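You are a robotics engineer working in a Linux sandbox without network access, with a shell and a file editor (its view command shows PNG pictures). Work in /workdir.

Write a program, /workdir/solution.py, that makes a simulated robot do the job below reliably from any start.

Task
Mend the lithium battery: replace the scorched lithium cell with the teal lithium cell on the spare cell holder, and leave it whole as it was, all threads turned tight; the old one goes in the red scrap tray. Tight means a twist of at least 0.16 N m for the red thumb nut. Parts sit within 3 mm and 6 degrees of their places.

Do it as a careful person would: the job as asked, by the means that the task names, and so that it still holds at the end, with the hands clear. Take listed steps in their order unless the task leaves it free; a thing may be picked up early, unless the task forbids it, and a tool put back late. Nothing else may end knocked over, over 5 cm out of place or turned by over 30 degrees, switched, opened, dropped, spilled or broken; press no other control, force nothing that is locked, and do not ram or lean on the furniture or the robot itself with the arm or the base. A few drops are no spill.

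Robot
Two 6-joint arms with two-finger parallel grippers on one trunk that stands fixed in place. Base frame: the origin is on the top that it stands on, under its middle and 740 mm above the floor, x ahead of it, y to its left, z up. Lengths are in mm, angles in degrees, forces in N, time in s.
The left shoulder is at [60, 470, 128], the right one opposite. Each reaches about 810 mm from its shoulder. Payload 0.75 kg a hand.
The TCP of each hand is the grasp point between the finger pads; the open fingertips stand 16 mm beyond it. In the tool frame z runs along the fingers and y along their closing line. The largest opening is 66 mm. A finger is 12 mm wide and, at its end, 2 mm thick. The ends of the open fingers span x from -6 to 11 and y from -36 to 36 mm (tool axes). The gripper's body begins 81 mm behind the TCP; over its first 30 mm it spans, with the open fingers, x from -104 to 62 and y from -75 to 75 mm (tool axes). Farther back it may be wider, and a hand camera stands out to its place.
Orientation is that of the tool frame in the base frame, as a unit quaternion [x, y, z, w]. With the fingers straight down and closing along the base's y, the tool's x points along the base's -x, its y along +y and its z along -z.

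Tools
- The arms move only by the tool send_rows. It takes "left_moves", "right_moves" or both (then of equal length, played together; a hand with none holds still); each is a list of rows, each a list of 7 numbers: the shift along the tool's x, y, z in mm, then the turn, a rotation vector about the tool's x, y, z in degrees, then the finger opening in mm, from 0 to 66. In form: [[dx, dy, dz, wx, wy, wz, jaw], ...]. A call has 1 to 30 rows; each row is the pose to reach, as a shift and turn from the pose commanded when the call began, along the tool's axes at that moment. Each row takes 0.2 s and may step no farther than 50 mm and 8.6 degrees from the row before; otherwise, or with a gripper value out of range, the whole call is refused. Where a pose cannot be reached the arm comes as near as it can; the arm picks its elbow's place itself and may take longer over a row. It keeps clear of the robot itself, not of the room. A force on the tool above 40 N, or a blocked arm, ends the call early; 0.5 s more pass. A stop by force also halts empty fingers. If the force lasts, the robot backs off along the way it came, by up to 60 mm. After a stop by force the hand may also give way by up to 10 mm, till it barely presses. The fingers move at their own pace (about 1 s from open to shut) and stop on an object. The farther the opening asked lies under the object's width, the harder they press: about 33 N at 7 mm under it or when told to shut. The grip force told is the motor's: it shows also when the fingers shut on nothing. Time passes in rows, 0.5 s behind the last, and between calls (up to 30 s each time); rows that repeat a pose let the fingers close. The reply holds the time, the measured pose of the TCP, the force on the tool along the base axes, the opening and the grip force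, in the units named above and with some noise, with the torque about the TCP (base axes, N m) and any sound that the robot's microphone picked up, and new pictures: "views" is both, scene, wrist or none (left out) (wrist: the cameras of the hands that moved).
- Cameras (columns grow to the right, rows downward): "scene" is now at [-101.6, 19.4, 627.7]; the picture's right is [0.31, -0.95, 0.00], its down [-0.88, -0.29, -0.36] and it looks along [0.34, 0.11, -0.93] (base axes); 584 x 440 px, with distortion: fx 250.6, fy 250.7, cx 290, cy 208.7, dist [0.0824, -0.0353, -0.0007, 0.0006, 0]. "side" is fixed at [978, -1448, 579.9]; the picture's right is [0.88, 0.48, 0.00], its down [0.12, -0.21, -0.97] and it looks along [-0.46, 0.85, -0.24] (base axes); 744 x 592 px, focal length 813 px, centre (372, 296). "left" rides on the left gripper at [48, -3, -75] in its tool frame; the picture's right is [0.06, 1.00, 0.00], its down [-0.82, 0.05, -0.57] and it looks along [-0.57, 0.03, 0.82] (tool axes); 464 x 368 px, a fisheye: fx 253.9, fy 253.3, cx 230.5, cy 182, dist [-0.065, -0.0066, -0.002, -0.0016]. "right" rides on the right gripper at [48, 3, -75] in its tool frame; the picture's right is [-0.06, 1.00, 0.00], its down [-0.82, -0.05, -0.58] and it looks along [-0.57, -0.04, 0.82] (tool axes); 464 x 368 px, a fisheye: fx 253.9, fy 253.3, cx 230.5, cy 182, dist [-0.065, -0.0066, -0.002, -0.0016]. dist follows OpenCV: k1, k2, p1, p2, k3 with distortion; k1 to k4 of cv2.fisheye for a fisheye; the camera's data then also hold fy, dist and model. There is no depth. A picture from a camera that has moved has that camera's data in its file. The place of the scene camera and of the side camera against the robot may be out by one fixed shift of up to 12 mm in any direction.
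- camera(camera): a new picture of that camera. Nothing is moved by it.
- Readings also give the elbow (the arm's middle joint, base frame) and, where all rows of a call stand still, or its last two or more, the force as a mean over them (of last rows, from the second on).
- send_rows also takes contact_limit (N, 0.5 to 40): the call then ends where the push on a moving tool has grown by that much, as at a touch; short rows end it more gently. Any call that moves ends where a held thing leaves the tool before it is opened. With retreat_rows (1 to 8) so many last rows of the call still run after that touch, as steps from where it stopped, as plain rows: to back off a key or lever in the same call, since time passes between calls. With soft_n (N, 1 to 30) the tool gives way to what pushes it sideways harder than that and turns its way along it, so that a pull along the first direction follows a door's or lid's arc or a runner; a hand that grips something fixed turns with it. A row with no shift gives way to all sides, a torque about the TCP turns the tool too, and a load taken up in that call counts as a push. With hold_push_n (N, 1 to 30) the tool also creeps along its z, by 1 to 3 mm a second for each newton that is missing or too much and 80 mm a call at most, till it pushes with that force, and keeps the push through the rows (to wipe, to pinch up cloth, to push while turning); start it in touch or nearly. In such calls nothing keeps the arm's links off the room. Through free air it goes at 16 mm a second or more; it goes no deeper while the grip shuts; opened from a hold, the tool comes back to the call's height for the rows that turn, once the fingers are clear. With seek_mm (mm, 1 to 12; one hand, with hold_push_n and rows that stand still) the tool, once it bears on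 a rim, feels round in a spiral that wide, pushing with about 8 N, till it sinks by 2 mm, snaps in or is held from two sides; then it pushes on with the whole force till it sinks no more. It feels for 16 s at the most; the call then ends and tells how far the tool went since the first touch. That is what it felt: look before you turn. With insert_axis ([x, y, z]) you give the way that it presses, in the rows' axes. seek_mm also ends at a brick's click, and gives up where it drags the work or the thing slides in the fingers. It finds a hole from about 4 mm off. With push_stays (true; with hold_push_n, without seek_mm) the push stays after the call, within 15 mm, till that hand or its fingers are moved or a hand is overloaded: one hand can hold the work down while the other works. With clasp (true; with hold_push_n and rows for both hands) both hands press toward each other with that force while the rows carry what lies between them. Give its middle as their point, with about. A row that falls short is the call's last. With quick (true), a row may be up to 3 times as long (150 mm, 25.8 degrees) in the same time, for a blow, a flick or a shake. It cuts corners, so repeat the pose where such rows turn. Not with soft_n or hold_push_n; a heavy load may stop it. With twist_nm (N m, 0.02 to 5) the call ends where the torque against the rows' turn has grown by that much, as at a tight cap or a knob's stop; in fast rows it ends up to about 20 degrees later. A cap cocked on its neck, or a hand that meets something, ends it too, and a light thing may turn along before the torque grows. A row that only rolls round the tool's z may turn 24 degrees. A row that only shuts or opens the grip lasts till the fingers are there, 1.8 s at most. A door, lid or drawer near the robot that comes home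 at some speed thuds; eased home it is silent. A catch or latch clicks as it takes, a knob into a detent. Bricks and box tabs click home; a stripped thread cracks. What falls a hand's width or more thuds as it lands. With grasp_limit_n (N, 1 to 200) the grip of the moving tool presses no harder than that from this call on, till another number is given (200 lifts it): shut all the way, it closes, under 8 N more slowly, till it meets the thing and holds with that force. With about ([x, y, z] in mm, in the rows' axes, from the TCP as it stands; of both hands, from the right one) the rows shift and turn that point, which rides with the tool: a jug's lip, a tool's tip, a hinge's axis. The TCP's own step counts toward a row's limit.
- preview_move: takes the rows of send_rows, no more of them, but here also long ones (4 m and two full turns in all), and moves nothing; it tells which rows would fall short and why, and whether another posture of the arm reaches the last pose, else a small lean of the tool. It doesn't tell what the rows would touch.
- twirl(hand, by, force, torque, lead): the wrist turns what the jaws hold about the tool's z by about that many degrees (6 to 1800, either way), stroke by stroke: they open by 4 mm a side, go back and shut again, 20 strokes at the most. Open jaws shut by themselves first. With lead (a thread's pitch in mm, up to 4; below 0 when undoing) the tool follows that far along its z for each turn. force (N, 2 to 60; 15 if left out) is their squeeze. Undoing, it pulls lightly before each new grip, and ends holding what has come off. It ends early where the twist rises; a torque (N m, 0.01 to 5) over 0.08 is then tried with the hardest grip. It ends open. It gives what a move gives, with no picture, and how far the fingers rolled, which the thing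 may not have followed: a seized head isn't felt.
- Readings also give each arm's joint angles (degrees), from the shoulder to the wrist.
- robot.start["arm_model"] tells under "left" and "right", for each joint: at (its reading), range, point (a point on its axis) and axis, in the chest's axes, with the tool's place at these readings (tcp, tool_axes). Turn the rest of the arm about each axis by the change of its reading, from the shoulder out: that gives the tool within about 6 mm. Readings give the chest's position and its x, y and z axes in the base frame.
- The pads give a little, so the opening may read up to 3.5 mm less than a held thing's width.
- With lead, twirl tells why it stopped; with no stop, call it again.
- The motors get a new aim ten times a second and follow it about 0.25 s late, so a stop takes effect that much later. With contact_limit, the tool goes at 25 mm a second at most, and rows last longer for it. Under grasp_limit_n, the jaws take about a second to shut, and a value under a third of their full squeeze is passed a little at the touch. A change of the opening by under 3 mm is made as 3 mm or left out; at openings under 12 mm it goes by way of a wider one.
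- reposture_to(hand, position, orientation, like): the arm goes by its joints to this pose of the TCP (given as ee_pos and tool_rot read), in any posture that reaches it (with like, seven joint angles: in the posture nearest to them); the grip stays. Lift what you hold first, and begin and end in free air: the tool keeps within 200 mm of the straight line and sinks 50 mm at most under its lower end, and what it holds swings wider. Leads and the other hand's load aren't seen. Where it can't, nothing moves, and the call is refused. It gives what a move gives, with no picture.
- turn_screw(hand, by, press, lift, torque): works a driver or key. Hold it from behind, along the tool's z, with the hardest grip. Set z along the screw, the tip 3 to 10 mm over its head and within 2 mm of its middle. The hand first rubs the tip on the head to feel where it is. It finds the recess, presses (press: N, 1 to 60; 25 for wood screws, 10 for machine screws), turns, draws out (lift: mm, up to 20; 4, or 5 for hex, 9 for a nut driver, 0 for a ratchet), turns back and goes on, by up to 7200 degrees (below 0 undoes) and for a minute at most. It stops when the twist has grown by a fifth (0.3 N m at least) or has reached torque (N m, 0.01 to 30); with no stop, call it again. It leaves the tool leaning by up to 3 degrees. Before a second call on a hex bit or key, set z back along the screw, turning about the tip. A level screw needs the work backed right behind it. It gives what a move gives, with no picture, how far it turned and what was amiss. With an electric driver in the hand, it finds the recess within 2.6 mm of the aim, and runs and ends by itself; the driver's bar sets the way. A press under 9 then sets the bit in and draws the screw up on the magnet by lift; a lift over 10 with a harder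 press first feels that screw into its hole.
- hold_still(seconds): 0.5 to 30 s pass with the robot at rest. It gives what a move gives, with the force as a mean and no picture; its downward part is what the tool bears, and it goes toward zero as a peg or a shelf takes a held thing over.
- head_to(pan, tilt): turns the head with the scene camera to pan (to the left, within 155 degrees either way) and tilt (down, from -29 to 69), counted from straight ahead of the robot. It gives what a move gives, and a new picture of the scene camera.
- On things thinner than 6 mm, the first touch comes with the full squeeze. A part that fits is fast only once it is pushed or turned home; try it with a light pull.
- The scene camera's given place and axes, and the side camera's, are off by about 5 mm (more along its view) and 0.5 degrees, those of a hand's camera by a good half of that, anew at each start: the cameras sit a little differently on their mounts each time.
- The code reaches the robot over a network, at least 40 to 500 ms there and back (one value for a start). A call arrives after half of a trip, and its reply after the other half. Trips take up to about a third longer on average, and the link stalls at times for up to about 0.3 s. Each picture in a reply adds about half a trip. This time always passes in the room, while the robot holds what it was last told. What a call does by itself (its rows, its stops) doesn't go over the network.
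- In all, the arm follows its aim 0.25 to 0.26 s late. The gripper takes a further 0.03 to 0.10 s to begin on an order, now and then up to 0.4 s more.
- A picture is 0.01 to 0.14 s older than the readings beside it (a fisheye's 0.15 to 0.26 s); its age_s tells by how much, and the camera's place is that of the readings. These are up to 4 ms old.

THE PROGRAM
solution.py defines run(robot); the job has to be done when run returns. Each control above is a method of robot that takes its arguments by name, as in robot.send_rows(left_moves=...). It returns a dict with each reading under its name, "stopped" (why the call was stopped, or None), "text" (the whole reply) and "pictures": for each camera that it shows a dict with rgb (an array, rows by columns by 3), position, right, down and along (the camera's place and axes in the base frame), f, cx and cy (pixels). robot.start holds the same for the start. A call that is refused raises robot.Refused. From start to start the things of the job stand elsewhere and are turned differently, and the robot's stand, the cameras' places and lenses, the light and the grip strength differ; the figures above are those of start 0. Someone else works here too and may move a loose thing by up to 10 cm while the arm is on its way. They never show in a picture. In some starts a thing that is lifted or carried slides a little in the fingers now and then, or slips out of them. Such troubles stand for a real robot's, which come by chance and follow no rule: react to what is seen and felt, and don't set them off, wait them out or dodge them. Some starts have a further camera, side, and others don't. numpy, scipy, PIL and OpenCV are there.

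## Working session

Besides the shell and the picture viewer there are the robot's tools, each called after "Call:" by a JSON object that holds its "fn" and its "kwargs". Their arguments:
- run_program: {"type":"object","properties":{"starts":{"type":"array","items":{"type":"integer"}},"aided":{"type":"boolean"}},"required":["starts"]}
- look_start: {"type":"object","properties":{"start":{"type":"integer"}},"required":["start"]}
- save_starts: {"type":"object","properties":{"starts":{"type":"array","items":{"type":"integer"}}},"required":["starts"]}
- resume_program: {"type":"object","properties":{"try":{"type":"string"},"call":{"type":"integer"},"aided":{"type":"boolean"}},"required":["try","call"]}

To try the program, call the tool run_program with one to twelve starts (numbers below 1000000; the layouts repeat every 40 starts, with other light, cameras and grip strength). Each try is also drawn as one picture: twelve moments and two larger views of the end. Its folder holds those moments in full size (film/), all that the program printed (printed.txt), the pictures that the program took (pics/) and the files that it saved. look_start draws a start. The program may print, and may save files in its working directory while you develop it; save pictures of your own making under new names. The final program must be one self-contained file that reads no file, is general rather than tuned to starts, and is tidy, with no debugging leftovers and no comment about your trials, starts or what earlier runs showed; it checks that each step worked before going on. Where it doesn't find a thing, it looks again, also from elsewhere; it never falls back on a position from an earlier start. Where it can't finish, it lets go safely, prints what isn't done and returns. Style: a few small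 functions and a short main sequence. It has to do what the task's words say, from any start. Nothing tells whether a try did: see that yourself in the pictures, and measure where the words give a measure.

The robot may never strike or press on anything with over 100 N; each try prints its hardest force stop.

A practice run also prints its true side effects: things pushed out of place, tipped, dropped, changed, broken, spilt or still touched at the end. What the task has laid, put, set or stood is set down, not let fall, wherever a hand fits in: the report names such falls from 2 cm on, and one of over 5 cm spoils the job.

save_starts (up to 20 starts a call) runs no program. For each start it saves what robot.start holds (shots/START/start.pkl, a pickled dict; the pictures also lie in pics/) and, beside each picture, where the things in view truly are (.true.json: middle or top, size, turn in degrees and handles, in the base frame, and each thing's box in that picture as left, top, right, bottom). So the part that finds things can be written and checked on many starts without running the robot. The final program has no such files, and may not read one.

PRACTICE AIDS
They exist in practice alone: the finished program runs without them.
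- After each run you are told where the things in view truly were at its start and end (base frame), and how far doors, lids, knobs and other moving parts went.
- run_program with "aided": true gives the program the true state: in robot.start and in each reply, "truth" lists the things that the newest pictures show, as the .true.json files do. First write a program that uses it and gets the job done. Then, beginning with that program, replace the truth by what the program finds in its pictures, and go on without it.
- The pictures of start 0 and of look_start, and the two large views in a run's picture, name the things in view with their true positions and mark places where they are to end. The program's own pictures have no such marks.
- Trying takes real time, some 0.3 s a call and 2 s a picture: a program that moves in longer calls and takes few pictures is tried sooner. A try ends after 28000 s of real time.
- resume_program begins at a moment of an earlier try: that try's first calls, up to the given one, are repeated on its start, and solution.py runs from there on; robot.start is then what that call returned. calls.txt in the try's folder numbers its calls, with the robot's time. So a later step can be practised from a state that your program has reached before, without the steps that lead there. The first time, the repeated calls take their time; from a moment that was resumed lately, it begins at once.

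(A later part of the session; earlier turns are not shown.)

```bash
cd /workdir; cat src/arm.py src/scene.py src/parts.py
```

```text
from scene import *
# ---------------------------------------------------------------- the arms

JOINTS, CLEARANCE, TIGHT = [0, 1, 3, 4, 5, 6], 130, .16
MOUNT = {'left': pose((47.6, -2.8, -75.3), (-28.07, -26.44, 83.62)),
         'right': pose((47.5, 2.75, -75.3), (-26.86, -28.52, 90.2))}
FRICTION = np.array([.12, .9, .35, .1, .12, .12])
FINGER_EDGES = np.array([[[-12.8, 0, -50.6], [-2.07, 0, 13.2]], [[-.15, 0, 16.15], [6.5, 0, 16.15]],
                         [[8.32, 3.6, 14.6], [14.46, 9.81, -10]]])
FINGER_RIM = np.array([[-18, 0, -70], [-2.5, -1, 17], [9, -1, 18], [9, 4, 18], [15, 11, -7], [18, 32, -25], [22, 60, -50]])
DOWN = pose(turn=(0, 180, 0))


class Trouble(Exception):
    """A step that did not work, with the thing that has to be looked for, if any."""

    def __init__(self, message, thing=None):
        super().__init__(message)
        self.thing = thing


class Arm:
    """An arm whose joint errors are learnt from its camera and whose friction is learnt from its readings."""

    def __init__(self, robot, side):
        self.robot, self.side, self.jaw, self.held = robot, side, 66, None
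        model, chest = robot.start['arm_model'][side], np.array(robot.start['chest position'])
        self.zero, self.limits, points, axes = (np.array(model[key])[JOINTS] for key in ('at', 'range', 'point', 'axis'))
        self.tool = frame(model['tcp'] + chest, Rotation.from_matrix(np.transpose(model['tool_axes'])).as_matrix())
        self.signs = np.sign([axes[0, 2], 1, 1, 1, 1, axes[5] @ self.tool[:3, 2]])
        self.points, self.axes, self.zero = points + chest, unit(axes) * self.signs[:, None], self.zero * self.signs
        self.limits = np.sort(self.limits * self.signs[:, None])
        self.limits[3], self.limits[4, 0] = (-55, 55), 15
        self.errors, self.mount = np.zeros(8), MOUNT[side]
        self.shoulder = self.points[0, :2]
        self.home = flat(230, .8 * self.shoulder[1], 330, -20 * np.sign(self.shoulder[1])) @ DOWN
        self.sag, self.doubt = np.zeros(6), 4
        self.read(robot.start)
        self.command = self.nominal(self.q)

    def chain(self, q):
        """The tool's pose at these true joint angles and its rates of change with them."""
        T, axes, points = np.eye(4), [], []
        for axis, point, angle in zip(self.axes, self.points, q - self.zero):
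            axes.append(T[:3, :3] @ axis)
            points.append(apply(T, point))
            turn = pose(turn=axis * angle)
            T = T @ frame(point - apply(turn, point), turn[:3, :3])
        T = T @ self.tool
        return T, np.c_[np.radians(np.cross(axes, T[:3, 3] - points)), axes].T

    def nominal(self, q):
        return self.chain(q)[0]

    def bend(self, q, errors):
        """How far the joints truly are from their readings: offsets, and give under the arm's weight."""
        lever = self.chain(q)[1][2, 1:3] - [-7, -5]
        return errors[:6] + np.r_[0, errors[6:] * lever, 0, 0, 0]

    def actual(self, q, errors=None):
        return self.nominal(q + self.bend(q, self.errors if errors is None else errors))

    def solve(self, goal, q, bent=True):
        for _ in range(25):
            T, rates = self.chain(q + bent * self.bend(q, self.errors))
            miss = gap(goal, T)
            if abs(miss).max() < .01:
                return q
            step = np.linalg.solve(rates.T @ rates + 1e-4 * np.eye(6), rates.T @ miss)
            q = q + step * min(1, 25 / abs(step).max())
        return None

    def joints_for(self, goal, margin=8):
        """Joint angles, elbow up and clear of their limits, for a pose of the tool; None if out of reach."""
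        q = np.array([bearing(goal[:2, 3] - self.shoulder), 0, 90, 0, 90, 0])
        q[5] = to_vector(inv(self.nominal(q)) @ goal)[5]
        q = self.solve(goal, q)
        if q is not None:
            q[5] = wrap(q[5])
            if (q > self.limits[:, 0] + margin).all() and (q < self.limits[:, 1] - margin).all():
                return q
        return None

    def excess(self, place):
        """How far a place lies beyond the reach of the upright hand."""
        return norm(place[..., :2] - self.shoulder) - np.sqrt(600 ** 2 - (place[..., 2] + 72) ** 2)

    def within_reach(self, goal):
        away = goal[:2, 3] - self.shoulder
        return pose((*unit(away) * (max(200 - norm(away), 0) - max(self.excess(goal[:3, 3]), 0)), 0)) @ goal

    def read(self, reply):
        side = self.side
        told = frame(reply[side + '_ee_pos'], Rotation.from_quat(reply[side + '_tool_rot']).as_matrix())
        angles = np.array(reply[side + '_joint angles'])[JOINTS] * self.signs
        T, rates = self.chain(angles)
        trust = np.array([1, 1, 1, .5, .5, .5])
        self.q = angles + np.linalg.lstsq(np.r_[rates * trust[:, None], np.eye(6) * .5], np.r_[gap(told, T) * trust, np.zeros(6)], rcond=None)[0]
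        self.T, self.width, self.reply = self.actual(self.q), reply[side + '_width'], reply
        return reply

    def send(self, aims, **options):
        """Sends joint aims as rows, in as many steps and calls as they need."""
        poses = [self.command]
        for aim in aims:
            last = poses[-1]
            v = to_vector(inv(last) @ self.nominal(aim))
            count = int(max(norm(v[:3]) / 45, norm(v[3:]) / 8.3)) + 1
            poses += [last @ to_pose(v * (i + 1) / count) for i in range(count)]
        for first in range(1, len(poses), 20):
            if not self.rows([to_vector(inv(self.command) @ T) for T in poses[first:first + 20]], **options):
                return False
        return True

    def path(self, goal, q1, stride):
        """Joint angles along the straight line to the goal, bent round the mast and the shoulder."""
        count = int(max(norm(goal[:3, 3] - self.T[:3, 3]) / stride, abs(q1 - self.q).max() / 7.5)) + 1
        places, angles = np.linspace(self.T[:3, 3], goal[:3, 3], count + 1), np.linspace(self.q, q1, count + 1)
        for middle, radius in ((0, 170), (self.shoulder, 220)):
            away = places[:, :2] - middle
            places[:, :2] += unit(away) * np.maximum(min(radius, *norm(away[[0, -1]])) - norm(away), 0)[:, None]
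        way = [self.solve(frame(place, self.actual(q)[:3, :3]), q) for place, q in zip(places[1:-1], angles[1:-1])]
        return [q for q in way if q is not None] + [q1]

    def step(self, goal, stride=12, **options):
        """One straight move: each joint is led by its friction and then left at rest."""
        q1 = self.joints_for(goal, 1)
        if q1 is None:
            raise Trouble('the %s arm cannot reach %s' % (self.side, goal[:3, 3].round()))
        if abs(q1 - self.q)[1] < .3:
            q1 = self.spare_shoulder(q1)
        way = np.array([self.q] + self.path(goal, q1, stride))
        lead = np.clip(np.diff(way, axis=0) * (len(way) - 1) / .15, -1, 1) * FRICTION
        led = way[1:] + lead
        if not self.send(np.array([way[0] + lead[0], *led, led[-1], q1]) + self.sag, **options):
            return False
        REC.notes.append(('step', len(REC.log) - 1, self.side, way[0], q1, self.q, self.sag.copy(), gap(goal, self.T)))  #DEV
        self.sag = self.sag + self.doubt / (self.doubt + 1) * np.clip(q1 - self.q, -1.5, 1.5)
        self.doubt = self.doubt / (self.doubt + 1) + .1 + norm(q1 - way[0]) / 30
        return True

    def spare_shoulder(self, q):
        """Angles for the same place that leave the shoulder, the stickiest joint, where it is."""
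        rates = self.chain(q)[1] * np.array([[1], [1], [1], [.3], [.3], [.3]])
        back = self.q[1] - q[1]
        return q + np.insert(np.linalg.lstsq(np.delete(rates, 1, 1), -rates[:, 1] * back, rcond=None)[0], 1, back)

    def rows(self, rows, **options):
        """Sends rows of shift and turn with the present opening; tells whether they ran to their end."""
        self.read(self.robot.send_rows(**{self.side + '_moves': [[*map(float, row), float(self.jaw)] for row in rows]}, **options))
        whole = not self.reply['stopped'] and 'out of reach' not in self.reply['text']
        if whole:
            self.command = self.command @ to_pose(np.array(rows[-1], float))
        else:
            print('   STOP', str(self.reply['stopped'])[:120], [l for l in self.reply['text'].split('\n') if 'out of reach' in l])  #DEV
            self.command, self.doubt = self.nominal(self.q), 2
        if self.held and self.width < self.held.width - 6:
            raise Trouble('the %s has slipped out of the fingers' % self.held.name, self.held)
        return whole

    def roll(self, angle, jaw, pace=23.5, **options):
        """Sets the fingers, then turns the wrist alone; above 0 is clockwise from above."""
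        first, self.jaw = [0] * (jaw != self.jaw), jaw
        turns = np.linspace(0, angle, int(abs(angle) / pace) + 2)[1:29]
        return self.rows([[0, 0, 0, 0, 0, turn] for turn in [*first, *turns, turns[-1]]], **options)

    def leeway(self, sense):
        """How far the wrist can turn on in that sense."""
        told = self.reply.get(self.side + " joints allow a turn about the tool's z of", (360, 360))
        return max(0, min(160 - sense * self.q[5], abs(told[int(sense < 0)]) - 5))

    def twist(self):
        """The torque of the wrist's motor, in N m."""
        return -self.nominal(self.q)[:3, 2] @ self.reply[self.side + '_moment']

    def tighten(self, drag):
        """Turns what is gripped on in small steps; tells whether the twist beyond the drag got well over TIGHT."""
        twists = [0, 0]
        while sorted(twists)[-2] < 1.5 * TIGHT and len(twists) < 12 and self.leeway(1) > 8:
            self.roll(7, 0)
            twists.append(self.twist() - drag)
        print('   tighten drag %.2f' % drag, np.array(twists[2:]) * 100)  #DEV
        return sorted(twists)[-2] > 1.25 * TIGHT

    def move(self, goal, within=4, stride=30):
        """Goes to the goal and corrects until the tool is that near."""
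        for allowance in (0, 0, 0, 0, 0, 2.5):
            if not self.step(goal, stride):
                break
            if norm(gap(goal, self.T) * [1, 1, .6, .7, .7, 1]) < within + allowance:
                return
        raise Trouble('the %s hand does not get to %s' % (self.side, goal[:3, 3].round()))

    def travel(self, goal):
        """Goes over everything on the bench, and ends upright above the goal."""
        def over(T):
            height, outward = max(T[2, 3], CLEARANCE + (self.held.grip if self.held else 20)), bearing(T[:2, 3] - self.shoulder)
            return self.within_reach(flat(*T[:2, 3], height, outward + np.clip(wrap(yaw_of(T) - outward), -163, 163)) @ DOWN)

        if over(self.T)[2, 3] > self.T[2, 3] + 15:
            self.step(over(self.T), 30)
        self.move(over(goal), 12, 40)

    def grip(self, jaw, **options):
        self.jaw = jaw
        self.rows(np.zeros((1, 6)), **options)

    def view(self):
        """A picture of the hand's camera, with the fingers masked."""
        if self.side not in self.reply['pictures'] or self.reply is self.robot.start:
            self.grip(self.jaw, views='wrist')
        view = View(self.reply['pictures'][self.side], self.T @ self.mount)
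        rim = np.linspace(FINGER_RIM[:-1], FINGER_RIM[1:], 6, axis=1).reshape(-1, 3) + [0, self.width / 2, 0]
        for side in (1, -1):
            pixels = view.pixels(apply(inv(self.mount), rim * [1, side, 1]))
            corners = [[230 + side * 400, pixels[-1, 1]], [230 + side * 400, 500], [pixels[0, 0], 500]]
            cv2.fillPoly(view.mask, [np.r_[pixels, corners].astype(np.int32)], 0)
        REC.notes.append(('view', len(REC.log) - 1, self.side, REC.tag, view.T, self.T, self.mount, view.mask))  #DEV
        return view

    def find_mount(self):
        """Places the camera on the hand by the outline of the open fingers."""
        self.grip(66, views='wrist')
        view = self.view()
        points = np.linspace(FINGER_EDGES[:, 0], FINGER_EDGES[:, 1], 24, axis=1).reshape(-1, 3) + [0, 33, 0]
        directions = np.repeat(unit(FINGER_EDGES[:, 1] - FINGER_EDGES[:, 0]), 24, 0)
        edges = np.r_[points, points * [1, -1, 1]], np.r_[directions, directions * [-1, 1, -1]], np.full((144, 3), -.577)
        prior = inv(MOUNT[self.side])
        T = view.search(edges, prior @ np.array([pose(v) for v in grid(span(8, 1), span(6, 1), span(9, 3))]), 1.5)
        camera = MOUNT[self.side][:3, 3]
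        edges = (edges[0] - camera, *edges[1:])
        T, match, _ = view.refine(lambda T: edges, prior @ pose(camera), [6, 6, 8, .6, .6, .6], T @ pose(camera), (4, 3, 2, 1.5))
        print('mount', self.side, gap(pose(camera) @ inv(T), MOUNT[self.side]), '%.2f' % match)  #DEV
        if match < .4:
            raise Trouble('the %s camera does not show its fingers clearly' % self.side)
        self.mount = self.first_mount = pose(camera) @ inv(T)

    def calibrate(self, sights, guess, doubt):
        """Finds the joint errors from sights (joint angles, pose in the camera, weight) of a thing near the guess."""
        floor = np.diag([.3, .3, .4, .15, .15, .1]) ** 2
        roots = [np.linalg.cholesky(np.linalg.inv(np.linalg.inv(w + 1e-3 * np.eye(6)) + floor)).T for _, _, w in sights]
        spread = [1, 1.5, 1.5, 2, 3, 2, .1, .1, .3, .3, .3, .7, .7, .7, doubt, doubt, doubt]

        def miss(x):
            thing, mount = guess @ flat(x[14], x[15], 0, x[16]), to_pose(x[8:14]) @ self.first_mount
            misses = [root @ to_vector(inv(self.actual(q, x[:8]) @ mount @ T) @ thing) for (q, T, _), root in zip(sights, roots)]
            return np.concatenate(misses + [x / spread])

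        x = least_squares(miss, np.r_[self.errors, np.zeros(9)], loss='soft_l1', f_scale=2, max_nfev=30).x
        self.errors, self.mount = x[:8], to_pose(x[8:14]) @ self.first_mount
        self.T = self.actual(self.q)
        return guess @ flat(x[14], x[15], 0, x[16]), np.sqrt(np.mean(miss(x) ** 2))


from parts import *
# ---------------------------------------------------------------- the bench from above

MESH, MAST = 4, 45
MAP = grid(np.arange(-260, 561, MESH), np.arange(-560, 561, MESH)).reshape(206, -1, 2)


def tint(rgb):
    r, g, b = np.moveaxis(np.log(np.maximum(rgb, 0) + 8.), -1, 0)
    return np.stack([r - g, b - g, (r + g + b) / 20], -1)


def likeness(view, colour):
    """How like the colour each pixel is (0 to 1), with the bench as the reference for white."""
    green = -tint(view.image)[..., :2].max(-1)
    low, high = np.percentile(green[view.mask > 0], [75, 95])
    balanced = view.image * BENCH / np.median(view.image[(green > low) & (green < high)], 0)
    scale = norm(tint(colour) - tint(GREY if colour == BENCH else BENCH))
    return np.float32(view.mask * np.clip(1.7 - 2 * norm(tint(balanced) - tint(colour)) / scale, 0, 1))


def from_above(view, image, height):
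    points = apply(inv(view.T), np.dstack([MAP, np.full(MAP.shape[:2], height)]))
    return np.clip(view.sample(view.pixels(points), image)[..., 0], 0, 1) * (points[..., 2] > 0)


def marks(shape, rest, ring):
    """Groups of points, each with the colour that shows there when the shape rests on the bench."""
    groups = {}
    for index, solid in enumerate(shape):
        points = solid[1:4] + solid[4:7] * grid(*(np.linspace(-1, 1, int(h / 12) + 2) * (1 - 5 / max(h, 7)) for h in solid[4:7]))
        above = shape[index + 1:]
        hidden = (abs(points[:, None, :2] - above[:, 1:3]) < above[:, 4:6] + 3).all(-1) & (above[:, 6] > 1)
        if solid[6] > 1:
            groups.setdefault(tuple(solid[7:]), []).extend(apply(rest, points[~hidden.any(1)]))
    half = abs(apply(rest, corners(shape))).max(0)[:2] + ring
    around = np.array([(x, y) for x, y in grid(span(1, .5), span(1, .5)) if max(abs(x), abs(y)) == 1]) * half
    return [(colour, np.array(points)) for colour, points in groups.items() if points] + [(BENCH, np.c_[around, 0 * around[:, 0]])]


def find(view, shape, rest, ring, allowed=1):
    """Score (0 to 1) and likeliest pose of a shape that rests on the bench, by its colours."""
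    groups, layers = marks(shape, rest, ring), {}
    for colour, points in groups:
        like = likeness(view, colour)
        layers.update({(colour, z): from_above(view, like, z) for z in set(points[:, 2].round())})
    found = []
    for yaw in range(0, 180, 10):
        score = allowed
        for colour, points in groups:
            cells = np.round(apply(flat(yaw=yaw), points)[:, :2] / MESH).astype(int)
            share = np.mean([np.roll(layers[colour, z], -cell, (0, 1)) for cell, z in zip(cells, points[:, 2].round())], 0)
            score = score * share ** (1 / len(groups))
        score = cv2.GaussianBlur(score, (0, 0), .8)
        found.append((score.max(), flat(*MAP.reshape(-1, 2)[score.argmax()], 0, yaw) @ rest))
    return best(found)


def distance(mask):
    """How far each cell of the map lies inside the mask; below 0 outside it."""
    inside, outside = (cv2.distanceTransform(np.uint8(m), cv2.DIST_L2, 5) for m in (mask, ~mask))
    return MESH * (inside - outside)


def covered(points):
    """The cells of the map under the hull of the points."""
    cells = np.int32((points[:, :2] - MAP[0, 0]) / MESH + .5)[:, ::-1].copy()
    return cv2.fillConvexPoly(np.zeros(MAP.shape[:2], np.uint8), cv2.convexHull(cells), 1)


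class Bench:
    """The free room over the bench; whatever is not known is taken to rise steeply from its outline."""

    def __init__(self, view, bodies):
        bare = np.uint8(cv2.medianBlur(from_above(view, likeness(view, BENCH), 0), 3) > .8)
        known, eye = np.zeros(bare.shape), view.T[:3, 3]
        for points in [apply(T, corners(solid[None])) for shape, T in bodies for solid in shape]:
            bare |= cv2.dilate(covered(eye + (points - eye) * eye[2] / (eye[2] - points[:, 2:])), np.ones((5, 5)))
            known = np.maximum(known, covered(points) * points[:, 2].max())
        height = np.maximum(known, 2 * distance(cv2.morphologyEx(bare, cv2.MORPH_OPEN, np.ones((7, 7))) == 0))
        height[norm(MAP) < MAST] = 999
        self.space = np.stack([distance(height <= z) for z in range(0, 300, 5)], -1)

    def room(self, points):
        """How far the nearest of the points is, sideways, from anything that reaches its height."""
        cells = np.clip((points - [*MAP[0, 0], 5]) / [MESH, MESH, 5] + .5, 0, np.array(self.space.shape) - 1)
        return self.space[tuple(np.moveaxis(cells.astype(int), -1, 0))].min(-1)


from vis import *
SOCKETS = (-31.5, -10.5, 10.5, 31.5)
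BASE = np.array([box(0, 0, 0, 24, 170.6, 71.1, DARK)])
CELL = np.array([rod(0, 0, 0, 65, 18.4, TEAL), rod(0, 0, 65, 65.1, 14.9, WHITE)])
SCORCHED = np.array([rod(0, 0, 0, 65, 18.4, BROWN), CELL[1]])
SPACER = np.array([box(0, 0, 0, 13, 139.8, 30.3, ORANGE)] + [rod(x, 0, 13, 13.1, 11.55, GREY) for x in SOCKETS])
BOARD = np.array([box(0, 0, 4, 6.5, 139.8, 27.3, BLUE), box(0, 0, 6.5, 18, 31.9, 18, BEIGE)]
                 + [box(x, y, 6.5, 6.8, 5.6, 5.6, BLACK) for x in (34, -34) for y in (6, -6)]
                 + [box(x, 0, 6.5, 6.7, 24, 2.1, BRASS) for x in (32.2, -32.2)])
HOOD = np.array([box(0, 0, 0, 36, 152.4, 40.7, GREY)] + [box(7 * i, 0, 36, 36.2, 2, 24, BLACK) for i in range(-5, 6)])
NUT = np.array([rod(0, 0, 5.6, 12.9, 23.2, RED), rod(0, 0, 12.9, 13, 5.2, BLACK)])
TRAY = np.array([box(0, 0, 0, 28, 130, 100, RED)])
```

```bash
cd /workdir; cat src/geo.py src/vis.py src/rec.py; cat mkres.py mk.py
```

```text
import cv2
import numpy as np
from scipy.optimize import least_squares
from scipy.spatial.transform import Rotation


# ---------------------------------------------------------------- poses (4 x 4, mm and degrees)

def pose(place=(0, 0, 0), turn=(0, 0, 0)):
    T = np.eye(4)
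    T[:3, :3] = cv2.Rodrigues(np.radians(np.array(turn, float)))[0]
    T[:3, 3] = place
    return T


def flat(x=0, y=0, z=0, yaw=0):
    return pose((x, y, z), (0, 0, yaw))


def frame(place, axes):
    T = pose(place)
    T[:3, :3] = axes
    return T


def to_pose(v):
    return pose(v[:3], v[3:])


def to_vector(T):
    return np.r_[T[:3, 3], Rotation.from_matrix(T[:3, :3]).as_rotvec(degrees=True)]


def inv(T):
    return frame(-T[:3, :3].T @ T[:3, 3], T[:3, :3].T)


def apply(T, points):
    return np.asarray(points, float) @ T[:3, :3].T + T[:3, 3]


def gap(goal, T):
    """Shift and turn, along the base's axes, that take T to the goal."""
    return to_vector(frame(goal[:3, 3] - T[:3, 3], goal[:3, :3] @ T[:3, :3].T))


def yaw_of(T):
    """The turn about the vertical, by the y axis, which stays level in all poses used here."""
    return np.degrees(np.arctan2(-T[0, 1], T[1, 1]))


def bearing(v):
    return np.degrees(np.arctan2(v[..., 1], v[..., 0]))


def wrap(angle):
    return (angle + 180) % 360 - 180


def best(fits):
    """The pair of score and pose with the highest score."""
    return max(fits, key=lambda fit: fit[0])


def raised(T, height):
    return pose((0, 0, height)) @ T


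def norm(v):
    return np.linalg.norm(v, axis=-1)


def unit(v):
    return v / (norm(v)[..., None] + 1e-9)


def grid(*ranges):
    return np.stack(np.meshgrid(*ranges, indexing='ij'), -1).reshape(-1, len(ranges))


def span(half, step):
    return np.arange(-round(half / step), round(half / step) + 1) * step


from geo import *
# ---------------------------------------------------------------- pictures and shapes

BENCH, GREY, DARK, BLACK = (135, 170, 125), (118, 116, 107), (58, 57, 52), (35, 30, 30)
RED, TEAL, BROWN, WHITE = (205, 60, 48), (56, 170, 150), (65, 45, 35), (225, 220, 210)
ORANGE, BLUE, BRASS, BEIGE = (230, 120, 35), (35, 65, 150), (200, 160, 70), (215, 205, 175)


def box(x, y, z0, z1, length, width, colour):
    return [0, x, y, (z0 + z1) / 2, length / 2, width / 2, (z1 - z0) / 2, *colour]


def rod(x, y, z0, z1, width, colour):
    return [1, *box(x, y, z0, z1, width, width, colour)[1:]]


def shifted(shape, place):
    return shape + np.r_[0, place, np.zeros(6)]


def corners(shape):
    return (shape[:, None, 1:4] + shape[:, None, 4:7] * grid([-1, 1], [-1, 1], [-1, 1])).reshape(-1, 3)


def cast(shape, T, rays):
    """Distance and colour at which rays from the origin meet a shape placed at T."""
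    eye, half = inv(T)[:3, 3] - shape[:, 1:4], shape[:, 4:7]
    d = (rays @ T[:3, :3])[:, None] + 1e-9
    near, far = (-eye - half * np.sign(d)) / d, (-eye + half * np.sign(d)) / d
    a, b = (d[..., :2] ** 2).sum(-1), (d[..., :2] * eye[:, :2]).sum(-1)
    square = b * b - a * ((eye[:, :2] ** 2).sum(-1) - half[:, 0] ** 2)
    root, is_rod = np.sqrt(abs(square)) * np.sign(square), shape[:, 0] > 0
    enter = np.where(is_rod, (-b - root) / a, near[..., :2].max(-1))
    leave = np.where(is_rod, (-b + root) / a, far[..., :2].min(-1))
    depth = np.maximum(enter, near[..., 2])
    depth[(depth > np.minimum(leave, far[..., 2])) | (depth < 0)] = 1e4
    hit = np.arange(len(rays)), depth.argmin(1)
    return depth[hit], shape[hit[1], 7:] * np.where(enter[hit] > near[..., 2][hit], .7, 1)[:, None]


def paint(bodies, rays):
    depth, colour = np.full(len(rays), 9e3), np.tile(np.array(BENCH, float), (len(rays), 1))
    for shape, T in bodies:
        d, c = cast(shape, T, rays)
        colour[d < depth] = c[d < depth]
        depth = np.minimum(depth, d)
    return depth, colour


def outline(shape, eye):
    """Points on a shape's edges as seen from the eye, and the edges' directions."""
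    rows = []
    for solid in shape:
        middle, half = solid[1:4], solid[4:7]
        levels = np.array([[0, 0, 1], [0, 0, -1]])[:2 if half[2] > .3 else 1]
        if solid[0]:
            angles = np.linspace(0, 2 * np.pi, max(12, int(4 * half[0])), endpoint=False)
            ring = np.c_[np.cos(angles), np.sin(angles), 0 * angles]
            rows += [np.c_[middle + (ring + z) * half, np.cross([0, 0, 1], ring)] for z in levels]
            x, y, _ = eye - middle
            angles = np.arctan2(y, x) + np.arccos(min(1, half[0] / np.hypot(x, y))) * np.array([1, -1])
            uprights, lines = np.c_[np.cos(angles), np.sin(angles), 0 * angles], []
        else:
            uprights = np.array([[1, 1, 0], [1, -1, 0], [-1, -1, 0], [-1, 1, 0]])
            lines = [(uprights[i] + z, uprights[i - 1] + z) for z in levels for i in range(4)]
        for a, b in lines + [(c - levels[0], c + levels[0]) for c in uprights]:
            count = int(norm((b - a) * half) / 2.5)
            along = (np.arange(count)[:, None] + .5) / max(count, 1)
            rows.append(np.c_[middle + (a + along * (b - a)) * half, np.tile(unit(b - a), (count, 1))])
    return np.hsplit(np.vstack(rows), 2)


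class View:
    """A picture with its lens; T is the camera's pose and mask the pixels that show the room."""

    def __init__(self, picture, T=None):
        self.rgb = picture['rgb']
        self.image = cv2.GaussianBlur(self.rgb.astype(np.float32), (0, 0), .7)
        self.fisheye, self.dist = picture.get('model') == 'fisheye', np.array(picture.get('dist', np.zeros(5)), float)
        self.K = np.array([[picture['f'], 0, picture['cx']], [0, picture.get('fy', picture['f']), picture['cy']], [0, 0, 1]])
        given = frame(picture['position'], np.c_[picture['right'], picture['down'], picture['along']])
        self.T = given if T is None else T
        self.mask = np.zeros(self.rgb.shape[:2], np.uint8)
        cv2.circle(self.mask, (int(picture['cx']), int(picture['cy'])), 245 if self.fisheye else 999, 1, -1)
        self.mask[:3] = self.mask[-3:] = self.mask[:, :3] = self.mask[:, -3:] = 0

    def pixels(self, points):
        """Where points in the camera's frame appear."""
        k, r = self.dist, norm(points[..., :2]) + 1e-9
        if self.fisheye:
            t = np.arctan2(r, points[..., 2])
            bent = t * np.polyval([*k[::-1], 1], t * t)
        else:
            t = np.minimum(r / np.maximum(points[..., 2], 1e-3), 1.7)
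            bent = t * np.polyval([k[4], k[1], k[0], 1], t * t)
        return points[..., :2] * (bent / r)[..., None] * np.diag(self.K)[:2] + self.K[:2, 2]

    def rays(self, pixels):
        undistort = cv2.fisheye.undistortPoints if self.fisheye else cv2.undistortPoints
        xy = undistort(np.array(pixels, float).reshape(-1, 1, 2), self.K, self.dist)[:, 0]
        return unit(np.c_[xy, np.ones(len(xy))])

    def sample(self, pixels, image=None):
        spots = pixels.reshape(len(pixels), -1, 2).astype(np.float32)
        values = cv2.remap(self.image if image is None else image, spots, None, cv2.INTER_CUBIC, borderMode=cv2.BORDER_REPLICATE)
        return values.reshape(*pixels.shape[:-1], -1)

    def shows(self, pixels):
        column, row = np.clip(np.round(pixels).astype(int), 0, np.array(self.mask.shape[::-1]) - 1).T
        return self.mask[row, column] > 0

    def across(self, T, points, directions):
        """Pixels of edge points and the edges' normals in the picture."""
        pixels = self.pixels(apply(T, points))
        along = unit(self.pixels(apply(T, points + .1 * directions)) - pixels)
        return pixels, along[:, ::-1] * [-1, 1]

    def edges(self, shape, T, others=()):
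        """The visible edge points of a shape at T (camera frame), with the change of colour due across each."""
        points, directions = outline(shape, inv(T)[:3, 3])
        pixels, normals = self.across(T, points, directions)
        seen, bodies = apply(T, points), [(shape, T), *others]
        keep = self.shows(pixels) & (seen[:, 2] > 10)
        keep[keep] = paint(bodies, unit(seen[keep]))[0] > norm(seen[keep]) - .5
        change = np.zeros_like(points)
        if keep.any():
            sides = [paint(bodies, self.rays((pixels + side * normals)[keep]))[1] for side in (1, -1)]
            change[keep] = sides[0] - sides[1]
        change -= .5 * change.mean(1, keepdims=True)
        keep = norm(change) > 15
        return points[keep], directions[keep], unit(change[keep])

    def snap(self, pixels, normals, change, reach):
        """The nearby pixels at which the colour changes as it should, and how clearly (0 to 1)."""
        steps = np.arange(-reach - 1, reach + 1.1, .5)
        profile = (self.sample(pixels[:, None] + normals[:, None] * steps[:, None]) * change[:, None]).sum(-1)
        slope = profile[:, 2:] - profile[:, :-2]
        a, b, c, steps = slope[:, :-2], slope[:, 1:-1], slope[:, 2:], steps[2:-2]
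        peaks = b * (b >= a) * (b >= c)
        peak = np.arange(len(b)), (peaks * np.exp(-.5 * (steps / reach) ** 2)).argmax(1)
        shift = steps[peak[1]] + .25 * np.clip((a - c)[peak] / np.minimum((a - 2 * b + c)[peak], -1e-6), -2, 2)
        return pixels + shift[:, None] * normals, np.clip((peaks[peak] - 3) / 10, 0, 1)

    def search(self, edges, poses, blur):
        """The pose among many whose edges match the picture best."""
        points, directions, change = (a[::len(a) // 150 + 1] for a in edges)
        step = self.across(poses[len(poses) // 2], points, directions)[1] * blur * 1.6
        image, scores = cv2.GaussianBlur(self.image, (0, 0), blur), []
        for some in np.array_split(poses, len(poses) // 2000 + 1):
            pixels = self.pixels(points @ some[:, :3, :3].transpose(0, 2, 1) + some[:, None, :3, 3])
            match = ((self.sample(pixels + step, image) - self.sample(pixels - step, image)) * change).sum(-1)
            scores.append(np.tanh(np.maximum(match, -10) / 40).mean(1))
        return poses[np.concatenate(scores).argmax()]

    def refine(self, edges_at, prior, slack, T, reaches):
        """Pulls the pose T onto the edges in the picture; gives it, the share of edges met and their weight."""
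        v, hold = to_vector(inv(prior) @ T), 1 / np.square(slack)
        for reach in reaches:
            points, directions, change = edges_at(prior @ to_pose(v))
            if len(points) < 12:
                return T, 0, np.diag(hold)
            pixels, normals = self.across(prior @ to_pose(v), points, directions)
            found, clear = self.snap(pixels, normals, change, reach)

            def miss(v):
                return ((self.pixels(apply(prior @ to_pose(v), points)) - found) * normals).sum(1)

            for _ in range(4):
                r = miss(v)
                J = np.stack([miss(v + .01 * e) - r for e in np.eye(6)], 1) / .01
                weighted = J.T * clear / (4 + (8 * r / reach) ** 2)
                v = v - np.linalg.solve(weighted @ J + np.diag(hold), weighted @ r + hold * v)
        self.last = points, prior @ to_pose(v), clear * (abs(miss(v)) < 1)  #DEV
        return prior @ to_pose(v), np.mean(clear * (abs(miss(v)) < 1)), weighted @ J

    def fit(self, shape, guess, pivot, reach, turn, slack, others=()):
        """Match and pose of a shape that lies within reach and turn of the guess, along the pivot's axes."""
        to_camera, inside = inv(self.T), inv(pivot) @ guess
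        others = [(s, to_camera @ T) for s, T in others]

        def edges_at(T):
            points, directions, change = self.edges(shape, T @ inside, others)
            return apply(inside, points), directions @ inside[:3, :3].T, change

        T = prior = to_camera @ pivot
        for blur in (3, 1.2):
            edges, step = edges_at(T), 1.6 * blur * norm(prior[:3, 3]) / self.K[0, 0]
            if len(edges[0]) < 12:
                return 0, guess
            swing = min(turn, np.degrees(step / abs(edges[0][:, :2]).max())) or 1
            moves = grid(span(reach, step), span(reach, step), [0], span(turn, swing))
            T = self.search(edges, T @ np.array([flat(*move) for move in moves]), blur)
            reach, turn = min(reach, 1.5 * step), min(turn, 1.5 * swing)
        T, match, self.weight = self.refine(edges_at, prior, slack, T, (5, 3, 2, 1.5))
        return match, self.T @ T @ inside

    def settle(self, shape, guess, reach, turn, others=(), rise=2):
        """Match and pose of a shape that rests level, within about rise of the guessed height."""
        points = apply(guess, corners(shape))
        pivot = flat(*points.mean(0)[:2], points[:, 2].max(), yaw_of(guess))
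        match, T = self.fit(shape, guess, pivot, reach, turn, [9 + reach, 9 + reach, rise, .7, .7, .1 + turn], others)
        move = inv(pivot) @ T @ inv(guess) @ pivot
        return match, pivot @ flat(*move[:3, 3], yaw_of(move)) @ inv(pivot) @ guess



import pickle as _pickle, traceback as _tb, base64 as _b64
np.set_printoptions(precision=1, suppress=True, linewidth=200)
class Recorder:
    def __init__(s, robot):
        s.r, s.start, s.Refused, s.log, s.notes = robot, robot.start, robot.Refused, [], []
        s.log.append(('start', {}, s.lean(robot.start))); s.tag = ''; s.last = robot.start; s.true = robot.start.get('truth', []); s.base = SAVED['call'] if SAVED else 0
    def lean(s, rep):
        rep = dict(rep)
        rep['pictures'] = {k: {a: (cv2.imencode('.png', b)[1] if a == 'rgb' else b) for a, b in p.items()} for k, p in rep.get('pictures', {}).items()}
        return rep
    def brief(s, name, near=None):
        L = [t for t in s.true if name.replace('spare cell', 'teal').replace('scorched cell', 'scorched') in t['name'] and 'centre' in t]
        if not L: return ''
        t = min(L, key=lambda t: 0 if near is None else norm(np.array(t['centre'][:2]) - near[:2, 3]))
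        return '%s %s y%s t%s' % (t['centre'][:2], t['foot_top_z'][0], t.get('yaw'), t.get('tilt'))
    def off(s, part, T):
        key = {'spare cell': 'teal', 'scorched cell': 'scorched', 'board': 'board', 'spacer': 'spacer', 'hood': 'hood', 'nut': 'nut', 'cell': 'teal'}[part.name]
        L = [t for t in s.true if key in t['name'] and 'centre' in t]
        if not L: return ''
        c = apply(T, [0, 0, corners(part.shape)[:, 2].max() / 2])
        t = min(L, key=lambda t: norm(np.array(t['centre'][:3]) - c))
        return 'true %s t%s/%.0f' % ((np.array(t['centre'][:3]) - c).round().astype(int), t.get('tilt'), np.degrees(np.arccos(min(1, T[2, 2]))))
    def z(s, arm):
        L = [t for t in s.last.get('truth', []) if 'centre' in t and 'foot_top_z' in t and arm.held.name.split()[-1] in t['name']]
        if not L: return ''
        t = min(L, key=lambda t: norm(np.array(t['centre']) - apply(arm.T @ arm.hold, arm.held.shape[0, 1:4])))
        return 'true %d t%s' % (t['foot_top_z'][0], t.get('tilt'))
    def nut(s, T):
        N = [t for t in s.true if 'nut' in t['name']]; B = [t for t in s.true if 'base' in t['name']]
        if not N or not B: return ''
        n = min(N, key=lambda t: norm(np.array(t['centre'][:2]) - T[:2, 3])); b = B[0]
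        return 'z%d rel %d tilt %d base %s %d' % (n['foot_top_z'][0], (b['yaw'] - n['yaw'] + 180) % 360 - 180, n['tilt'], b['centre'][:2], b['yaw'])
    def __getattr__(s, name):
        def call(**k):
            rep = getattr(s.r, name)(**k)
            s.log.append((name, k, s.lean(rep))); s.last = rep
            if rep.get('pictures') and 'truth' in rep: s.true = rep['truth']
            for l in rep['text'].split('\n'):
                if 'sound' in l or 'heard' in l or 'microphone' in l: print('   SOUND', l)
            return rep
        return call
def _freeze(x, parts):
    if isinstance(x, Part):
        if x not in parts: parts.append(x)
        return ('#part', parts.index(x))
    if isinstance(x, list): return [_freeze(y, parts) for y in x]
    return x
def _thaw(x, parts):
    if isinstance(x, tuple) and len(x) == 2 and isinstance(x[0], str) and x[0] == '#part': return parts[x[1]]
    if isinstance(x, list): return [_thaw(y, parts) for y in x]
    return x
def state(job, index, name):
    parts = []
    d = dict(call=REC.base + len(REC.log) - 1, index=index, job={k: _freeze(v, parts) for k, v in job.__dict__.items() if k not in ('robot', 'arms', 'scene', 'bench')},
             arms=[{k: _freeze(v, parts) for k, v in a.__dict__.items() if k not in ('robot', 'reply')} for a in job.arms])
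    d['parts'] = [p.__dict__ for p in parts]
    if hasattr(job, 'bench'): d['space'] = np.clip(job.bench.space, -120, 120).astype(np.int8)
    REC.notes.append(('state', len(REC.log) - 1, _pickle.dumps(d)))
    print('== %d %s call %d t=%.0f' % (index, name, d['call'], REC.last['time']))
def restore(robot, job):
    if not SAVED: return job, 0
    parts = [Part.__new__(Part) for _ in SAVED['parts']]
    for p, d in zip(parts, SAVED['parts']): p.__dict__.update(d)
    job.__dict__.update({k: _thaw(v, parts) for k, v in SAVED['job'].items()})
    for a, d in zip(job.arms, SAVED['arms']): a.__dict__.update({k: _thaw(v, parts) for k, v in d.items()})
    if 'space' in SAVED: job.bench = Bench.__new__(Bench); job.bench.space = SAVED['space'].astype(np.float32)
    return job, SAVED['index']
import builtins as _bi
def print(*a, **k):
    with open('debug.txt', 'a') as f: _bi.print(*a, **k, file=f)
    if a and str(a[0]).startswith(('Trouble:', 'Not done', 'The battery is', 'CRASH')): _bi.print(*a)
_run = run
def run(robot):
    global REC
    REC = Recorder(robot)
    try:
        _run(REC)
    except BaseException:
        print('CRASH', _tb.format_exc()[-700:])
    finally:
        _pickle.dump((REC.log, REC.notes), open('log.pkl', 'wb'))
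import sys,base64,zlib,os
from lg import *
if len(sys.argv)>1:
    n,s,index=map(int,sys.argv[1:4])
    log,notes=load(n,s)
    d=[d for d in (pickle.loads(x[2]) for x in notes if x[0]=='state') if d['index']==index][0]
    open('src/saved.py','w').write('import pickle as _p, base64 as _b, zlib as _z\nSAVED=_p.loads(_z.decompress(_b.b64decode(%r)))\n'%base64.b64encode(zlib.compress(pickle.dumps(d),9)).decode())
    print('resume',os.path.basename(rundir(n,s)),'call',d['call'])
else: open('src/saved.py','w').write('SAVED=None\n')
os.system('python3 mk.py geo vis parts scene arm job saved %s rec; python3 -m py_compile solution.py; wc -c solution.py'%os.environ.get('X',''))
import sys,re
args=[a for a in sys.argv[1:] if a!='-final']; out=''
for f in args:
    s=open('/workdir/src/'+f+'.py').read()
    out+=re.sub(r'(?m)^from \w+ import \*\n','',s)
if '-final' in sys.argv: out=''.join(l for l in out.splitlines(True) if '#DEV' not in l).rstrip()+'\n'
open('/workdir/solution.py','w').write(out)
```

```bash
cd /workdir; sed -n 222,262p src/job.py; cat lg.py | head -40; grep tighten runs/027_*/debug.txt | cut -c1-150
```

```text
            T = view.fit(shape, self.battery.T, raised(self.battery.T, 100), *((12, 4) if sights else (45, 10)), slack)[1]
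            if not sights:
                tilted = [T @ pose((0, 0, 100), tilt) @ pose((0, 0, -100)) for tilt in grid(span(4.5, 4.5), span(4.5, 4.5), [0])]
                T = best(view.fit(shape, T, raised(T, 100), 3, 1, slack) for T in tilted)[1]
            match, T = view.fit(shape, T, T, 0, 0, slack)
            print('   cal', to_vector(inv(self.battery.T) @ T), '%.2f' % match)  #DEV
            sights.append((arm.q, inv(view.T) @ T, view.weight))
            if match < .5:
                raise Trouble('the battery is not where it was')
            self.battery.T, miss = arm.calibrate(sights, guess, doubt)
        print(arm.side, arm.errors, '%.2f' % miss)  #DEV
        if miss > 1.2:
            raise Trouble('the views of the battery do not agree')

    def prepare(self):
        """Finds the battery, brings the arms and the scene camera to agree on it, and finds the tray and the spare."""
        self.battery.T = self.spot_battery()
        for arm, doubt in zip(sorted(self.arms, key=lambda arm: arm.excess(self.battery.T[:3, 3])), (20, 2)):
            self.calibrate(arm, doubt)
        self.offset = pose(self.battery.T[:3, 3] - self.spot_battery()[:3, 3]) @ self.offset
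        print('offset', self.offset[:3, 3])  #DEV
        if norm(self.offset[:3, 3]) > 30:
            self.offset = np.eye(4)
            raise Trouble('the battery is not where it was')
        self.search(self.tray)
        self.search(self.spare)

    def spot_battery(self):
        for T, in self.sightings(self.battery):
            return raised(T, -T[2, 3])
        raise Trouble('the battery is nowhere to be seen')


# ---------------------------------------------------------------- handling

class Job(Workplace):
    def spot(self, arms, part, rest, grasps):
        """A free place for the part at rest, which these arms reach and the first can serve with all the grasps."""
        half = abs(apply(rest, corners(part.shape))).max(0)
        hand = np.r_[BODY, FINGERS + np.sign(FINGERS) * [0, part.opening / 2, 0]]
        points = np.vstack([grid(span(half[0], half[0] / 6), span(half[1], half[1]), [0])] + [apply(rest @ g, hand) for g in grasps])
import sys,pickle,glob; sys.path[:0]=['/workdir/src','/workdir']
import numpy as np, cv2
np.set_printoptions(precision=2, suppress=True, linewidth=200)
def rundir(n,s=None):
    return sorted(glob.glob('/workdir/runs/%03d_start%s'%(n,'*' if s is None else s)))[0]
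def load(n,s=None): return pickle.load(open(rundir(n,s)+'/log.pkl','rb'))
def pic(log,i,cam):
    p=dict(log[i][2]['pictures'][cam]); p['rgb']=cv2.imdecode(p['rgb'],1); return p
from mont import mont
def views(n,tag=None,s=None):
    from vis import View
    log,notes=load(n,s); out=[]
    for x in notes:
        if x[0]=='view' and (tag is None or x[3].startswith(tag)):
            v=View(pic(log,x[1],x[2]),x[4]); v.tag,v.tool,v.mount,v.mask,v.i,v.rep,v.side=x[3],x[5],x[6],x[7],x[1],log[x[1]][2],x[2]; out.append(v)
    return out
def bgr(v,mask=False):
    im=v.rgb[:,:,::-1].copy()
    if mask:
        c,_=cv2.findContours(v.mask,cv2.RETR_LIST,cv2.CHAIN_APPROX_NONE); cv2.drawContours(im,c,-1,(255,255,0),1)
    return im
def dots(v,s=2):
    from geo import apply
    img=cv2.resize(bgr(v),None,fx=s,fy=s,interpolation=cv2.INTER_CUBIC)
    if hasattr(v,'last'):
        P,T,w=v.last
        for u,k in zip(v.pixels(apply(T,P)),w): cv2.circle(img,tuple(np.round(((u+.5)*s-.5)*16).astype(int)),14,(0,255,255) if k>.5 else (255,0,255),-1,cv2.LINE_AA,4)
    return img
runs/027_start40/debug.txt:   tighten drag 0.02 []
runs/027_start40/debug.txt:   tighten drag 0.02 [26.7 35.6]
runs/027_start40/debug.txt:   tighten drag 0.08 [ 6.9 14.1 24.  22.  29.  25. ]
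runs/027_start44/debug.txt:   tighten drag 0.12 []
runs/027_start44/debug.txt:   tighten drag 0.12 [25.8 28.9]
runs/027_start44/debug.txt:   tighten drag 0.04 [34.4 33.7]
runs/027_start45/debug.txt:   tighten drag 0.05 [ 8.4 26.7 27.6]
runs/027_start45/debug.txt:   tighten drag 0.07 [18.8 11.7 27.5 45.2]
runs/027_start46/debug.txt:   tighten drag 0.10 [13.7 26.7 31. ]
runs/027_start46/debug.txt:   tighten drag 0.04 []
runs/027_start46/debug.txt:   tighten drag 0.04 [14.1 13.3 26.2 32. ]
runs/027_start47/debug.txt:   tighten drag 0.07 [ 7.5 19.2 24.3 21.6 30.9]
runs/027_start47/debug.txt:   tighten drag 0.08 []
runs/027_start47/debug.txt:   tighten drag 0.08 [24.5 28.4]
runs/027_start50/debug.txt:   tighten drag 0.07 [23.7 23.9 31.7 32.8]
runs/027_start50/debug.txt:   tighten drag 0.06 [-0.1 17.5 28.5 27.4]
runs/027_start60/debug.txt:   tighten drag 0.08 [19.6 11.2  1.6 17.4 30.8]
runs/027_start60/debug.txt:   tighten drag 0.08 [18.8 30.5 25.7]
runs/027_start60/debug.txt:   tighten drag 0.08 [22.5 36.8 25.7]
runs/027_start63/debug.txt:   tighten drag 0.08 [20.6 27.6]
runs/027_start63/debug.txt:   tighten drag 0.08 [21.4 18.1 35.5 40.2]
runs/027_start69/debug.txt:   tighten drag 0.08 [18.6 16.5 32.1 29.9]
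runs/027_start69/debug.txt:   tighten drag 0.06 []
runs/027_start69/debug.txt:   tighten drag 0.06 [23.9  0.7 26.6 13.3 26.2]
```

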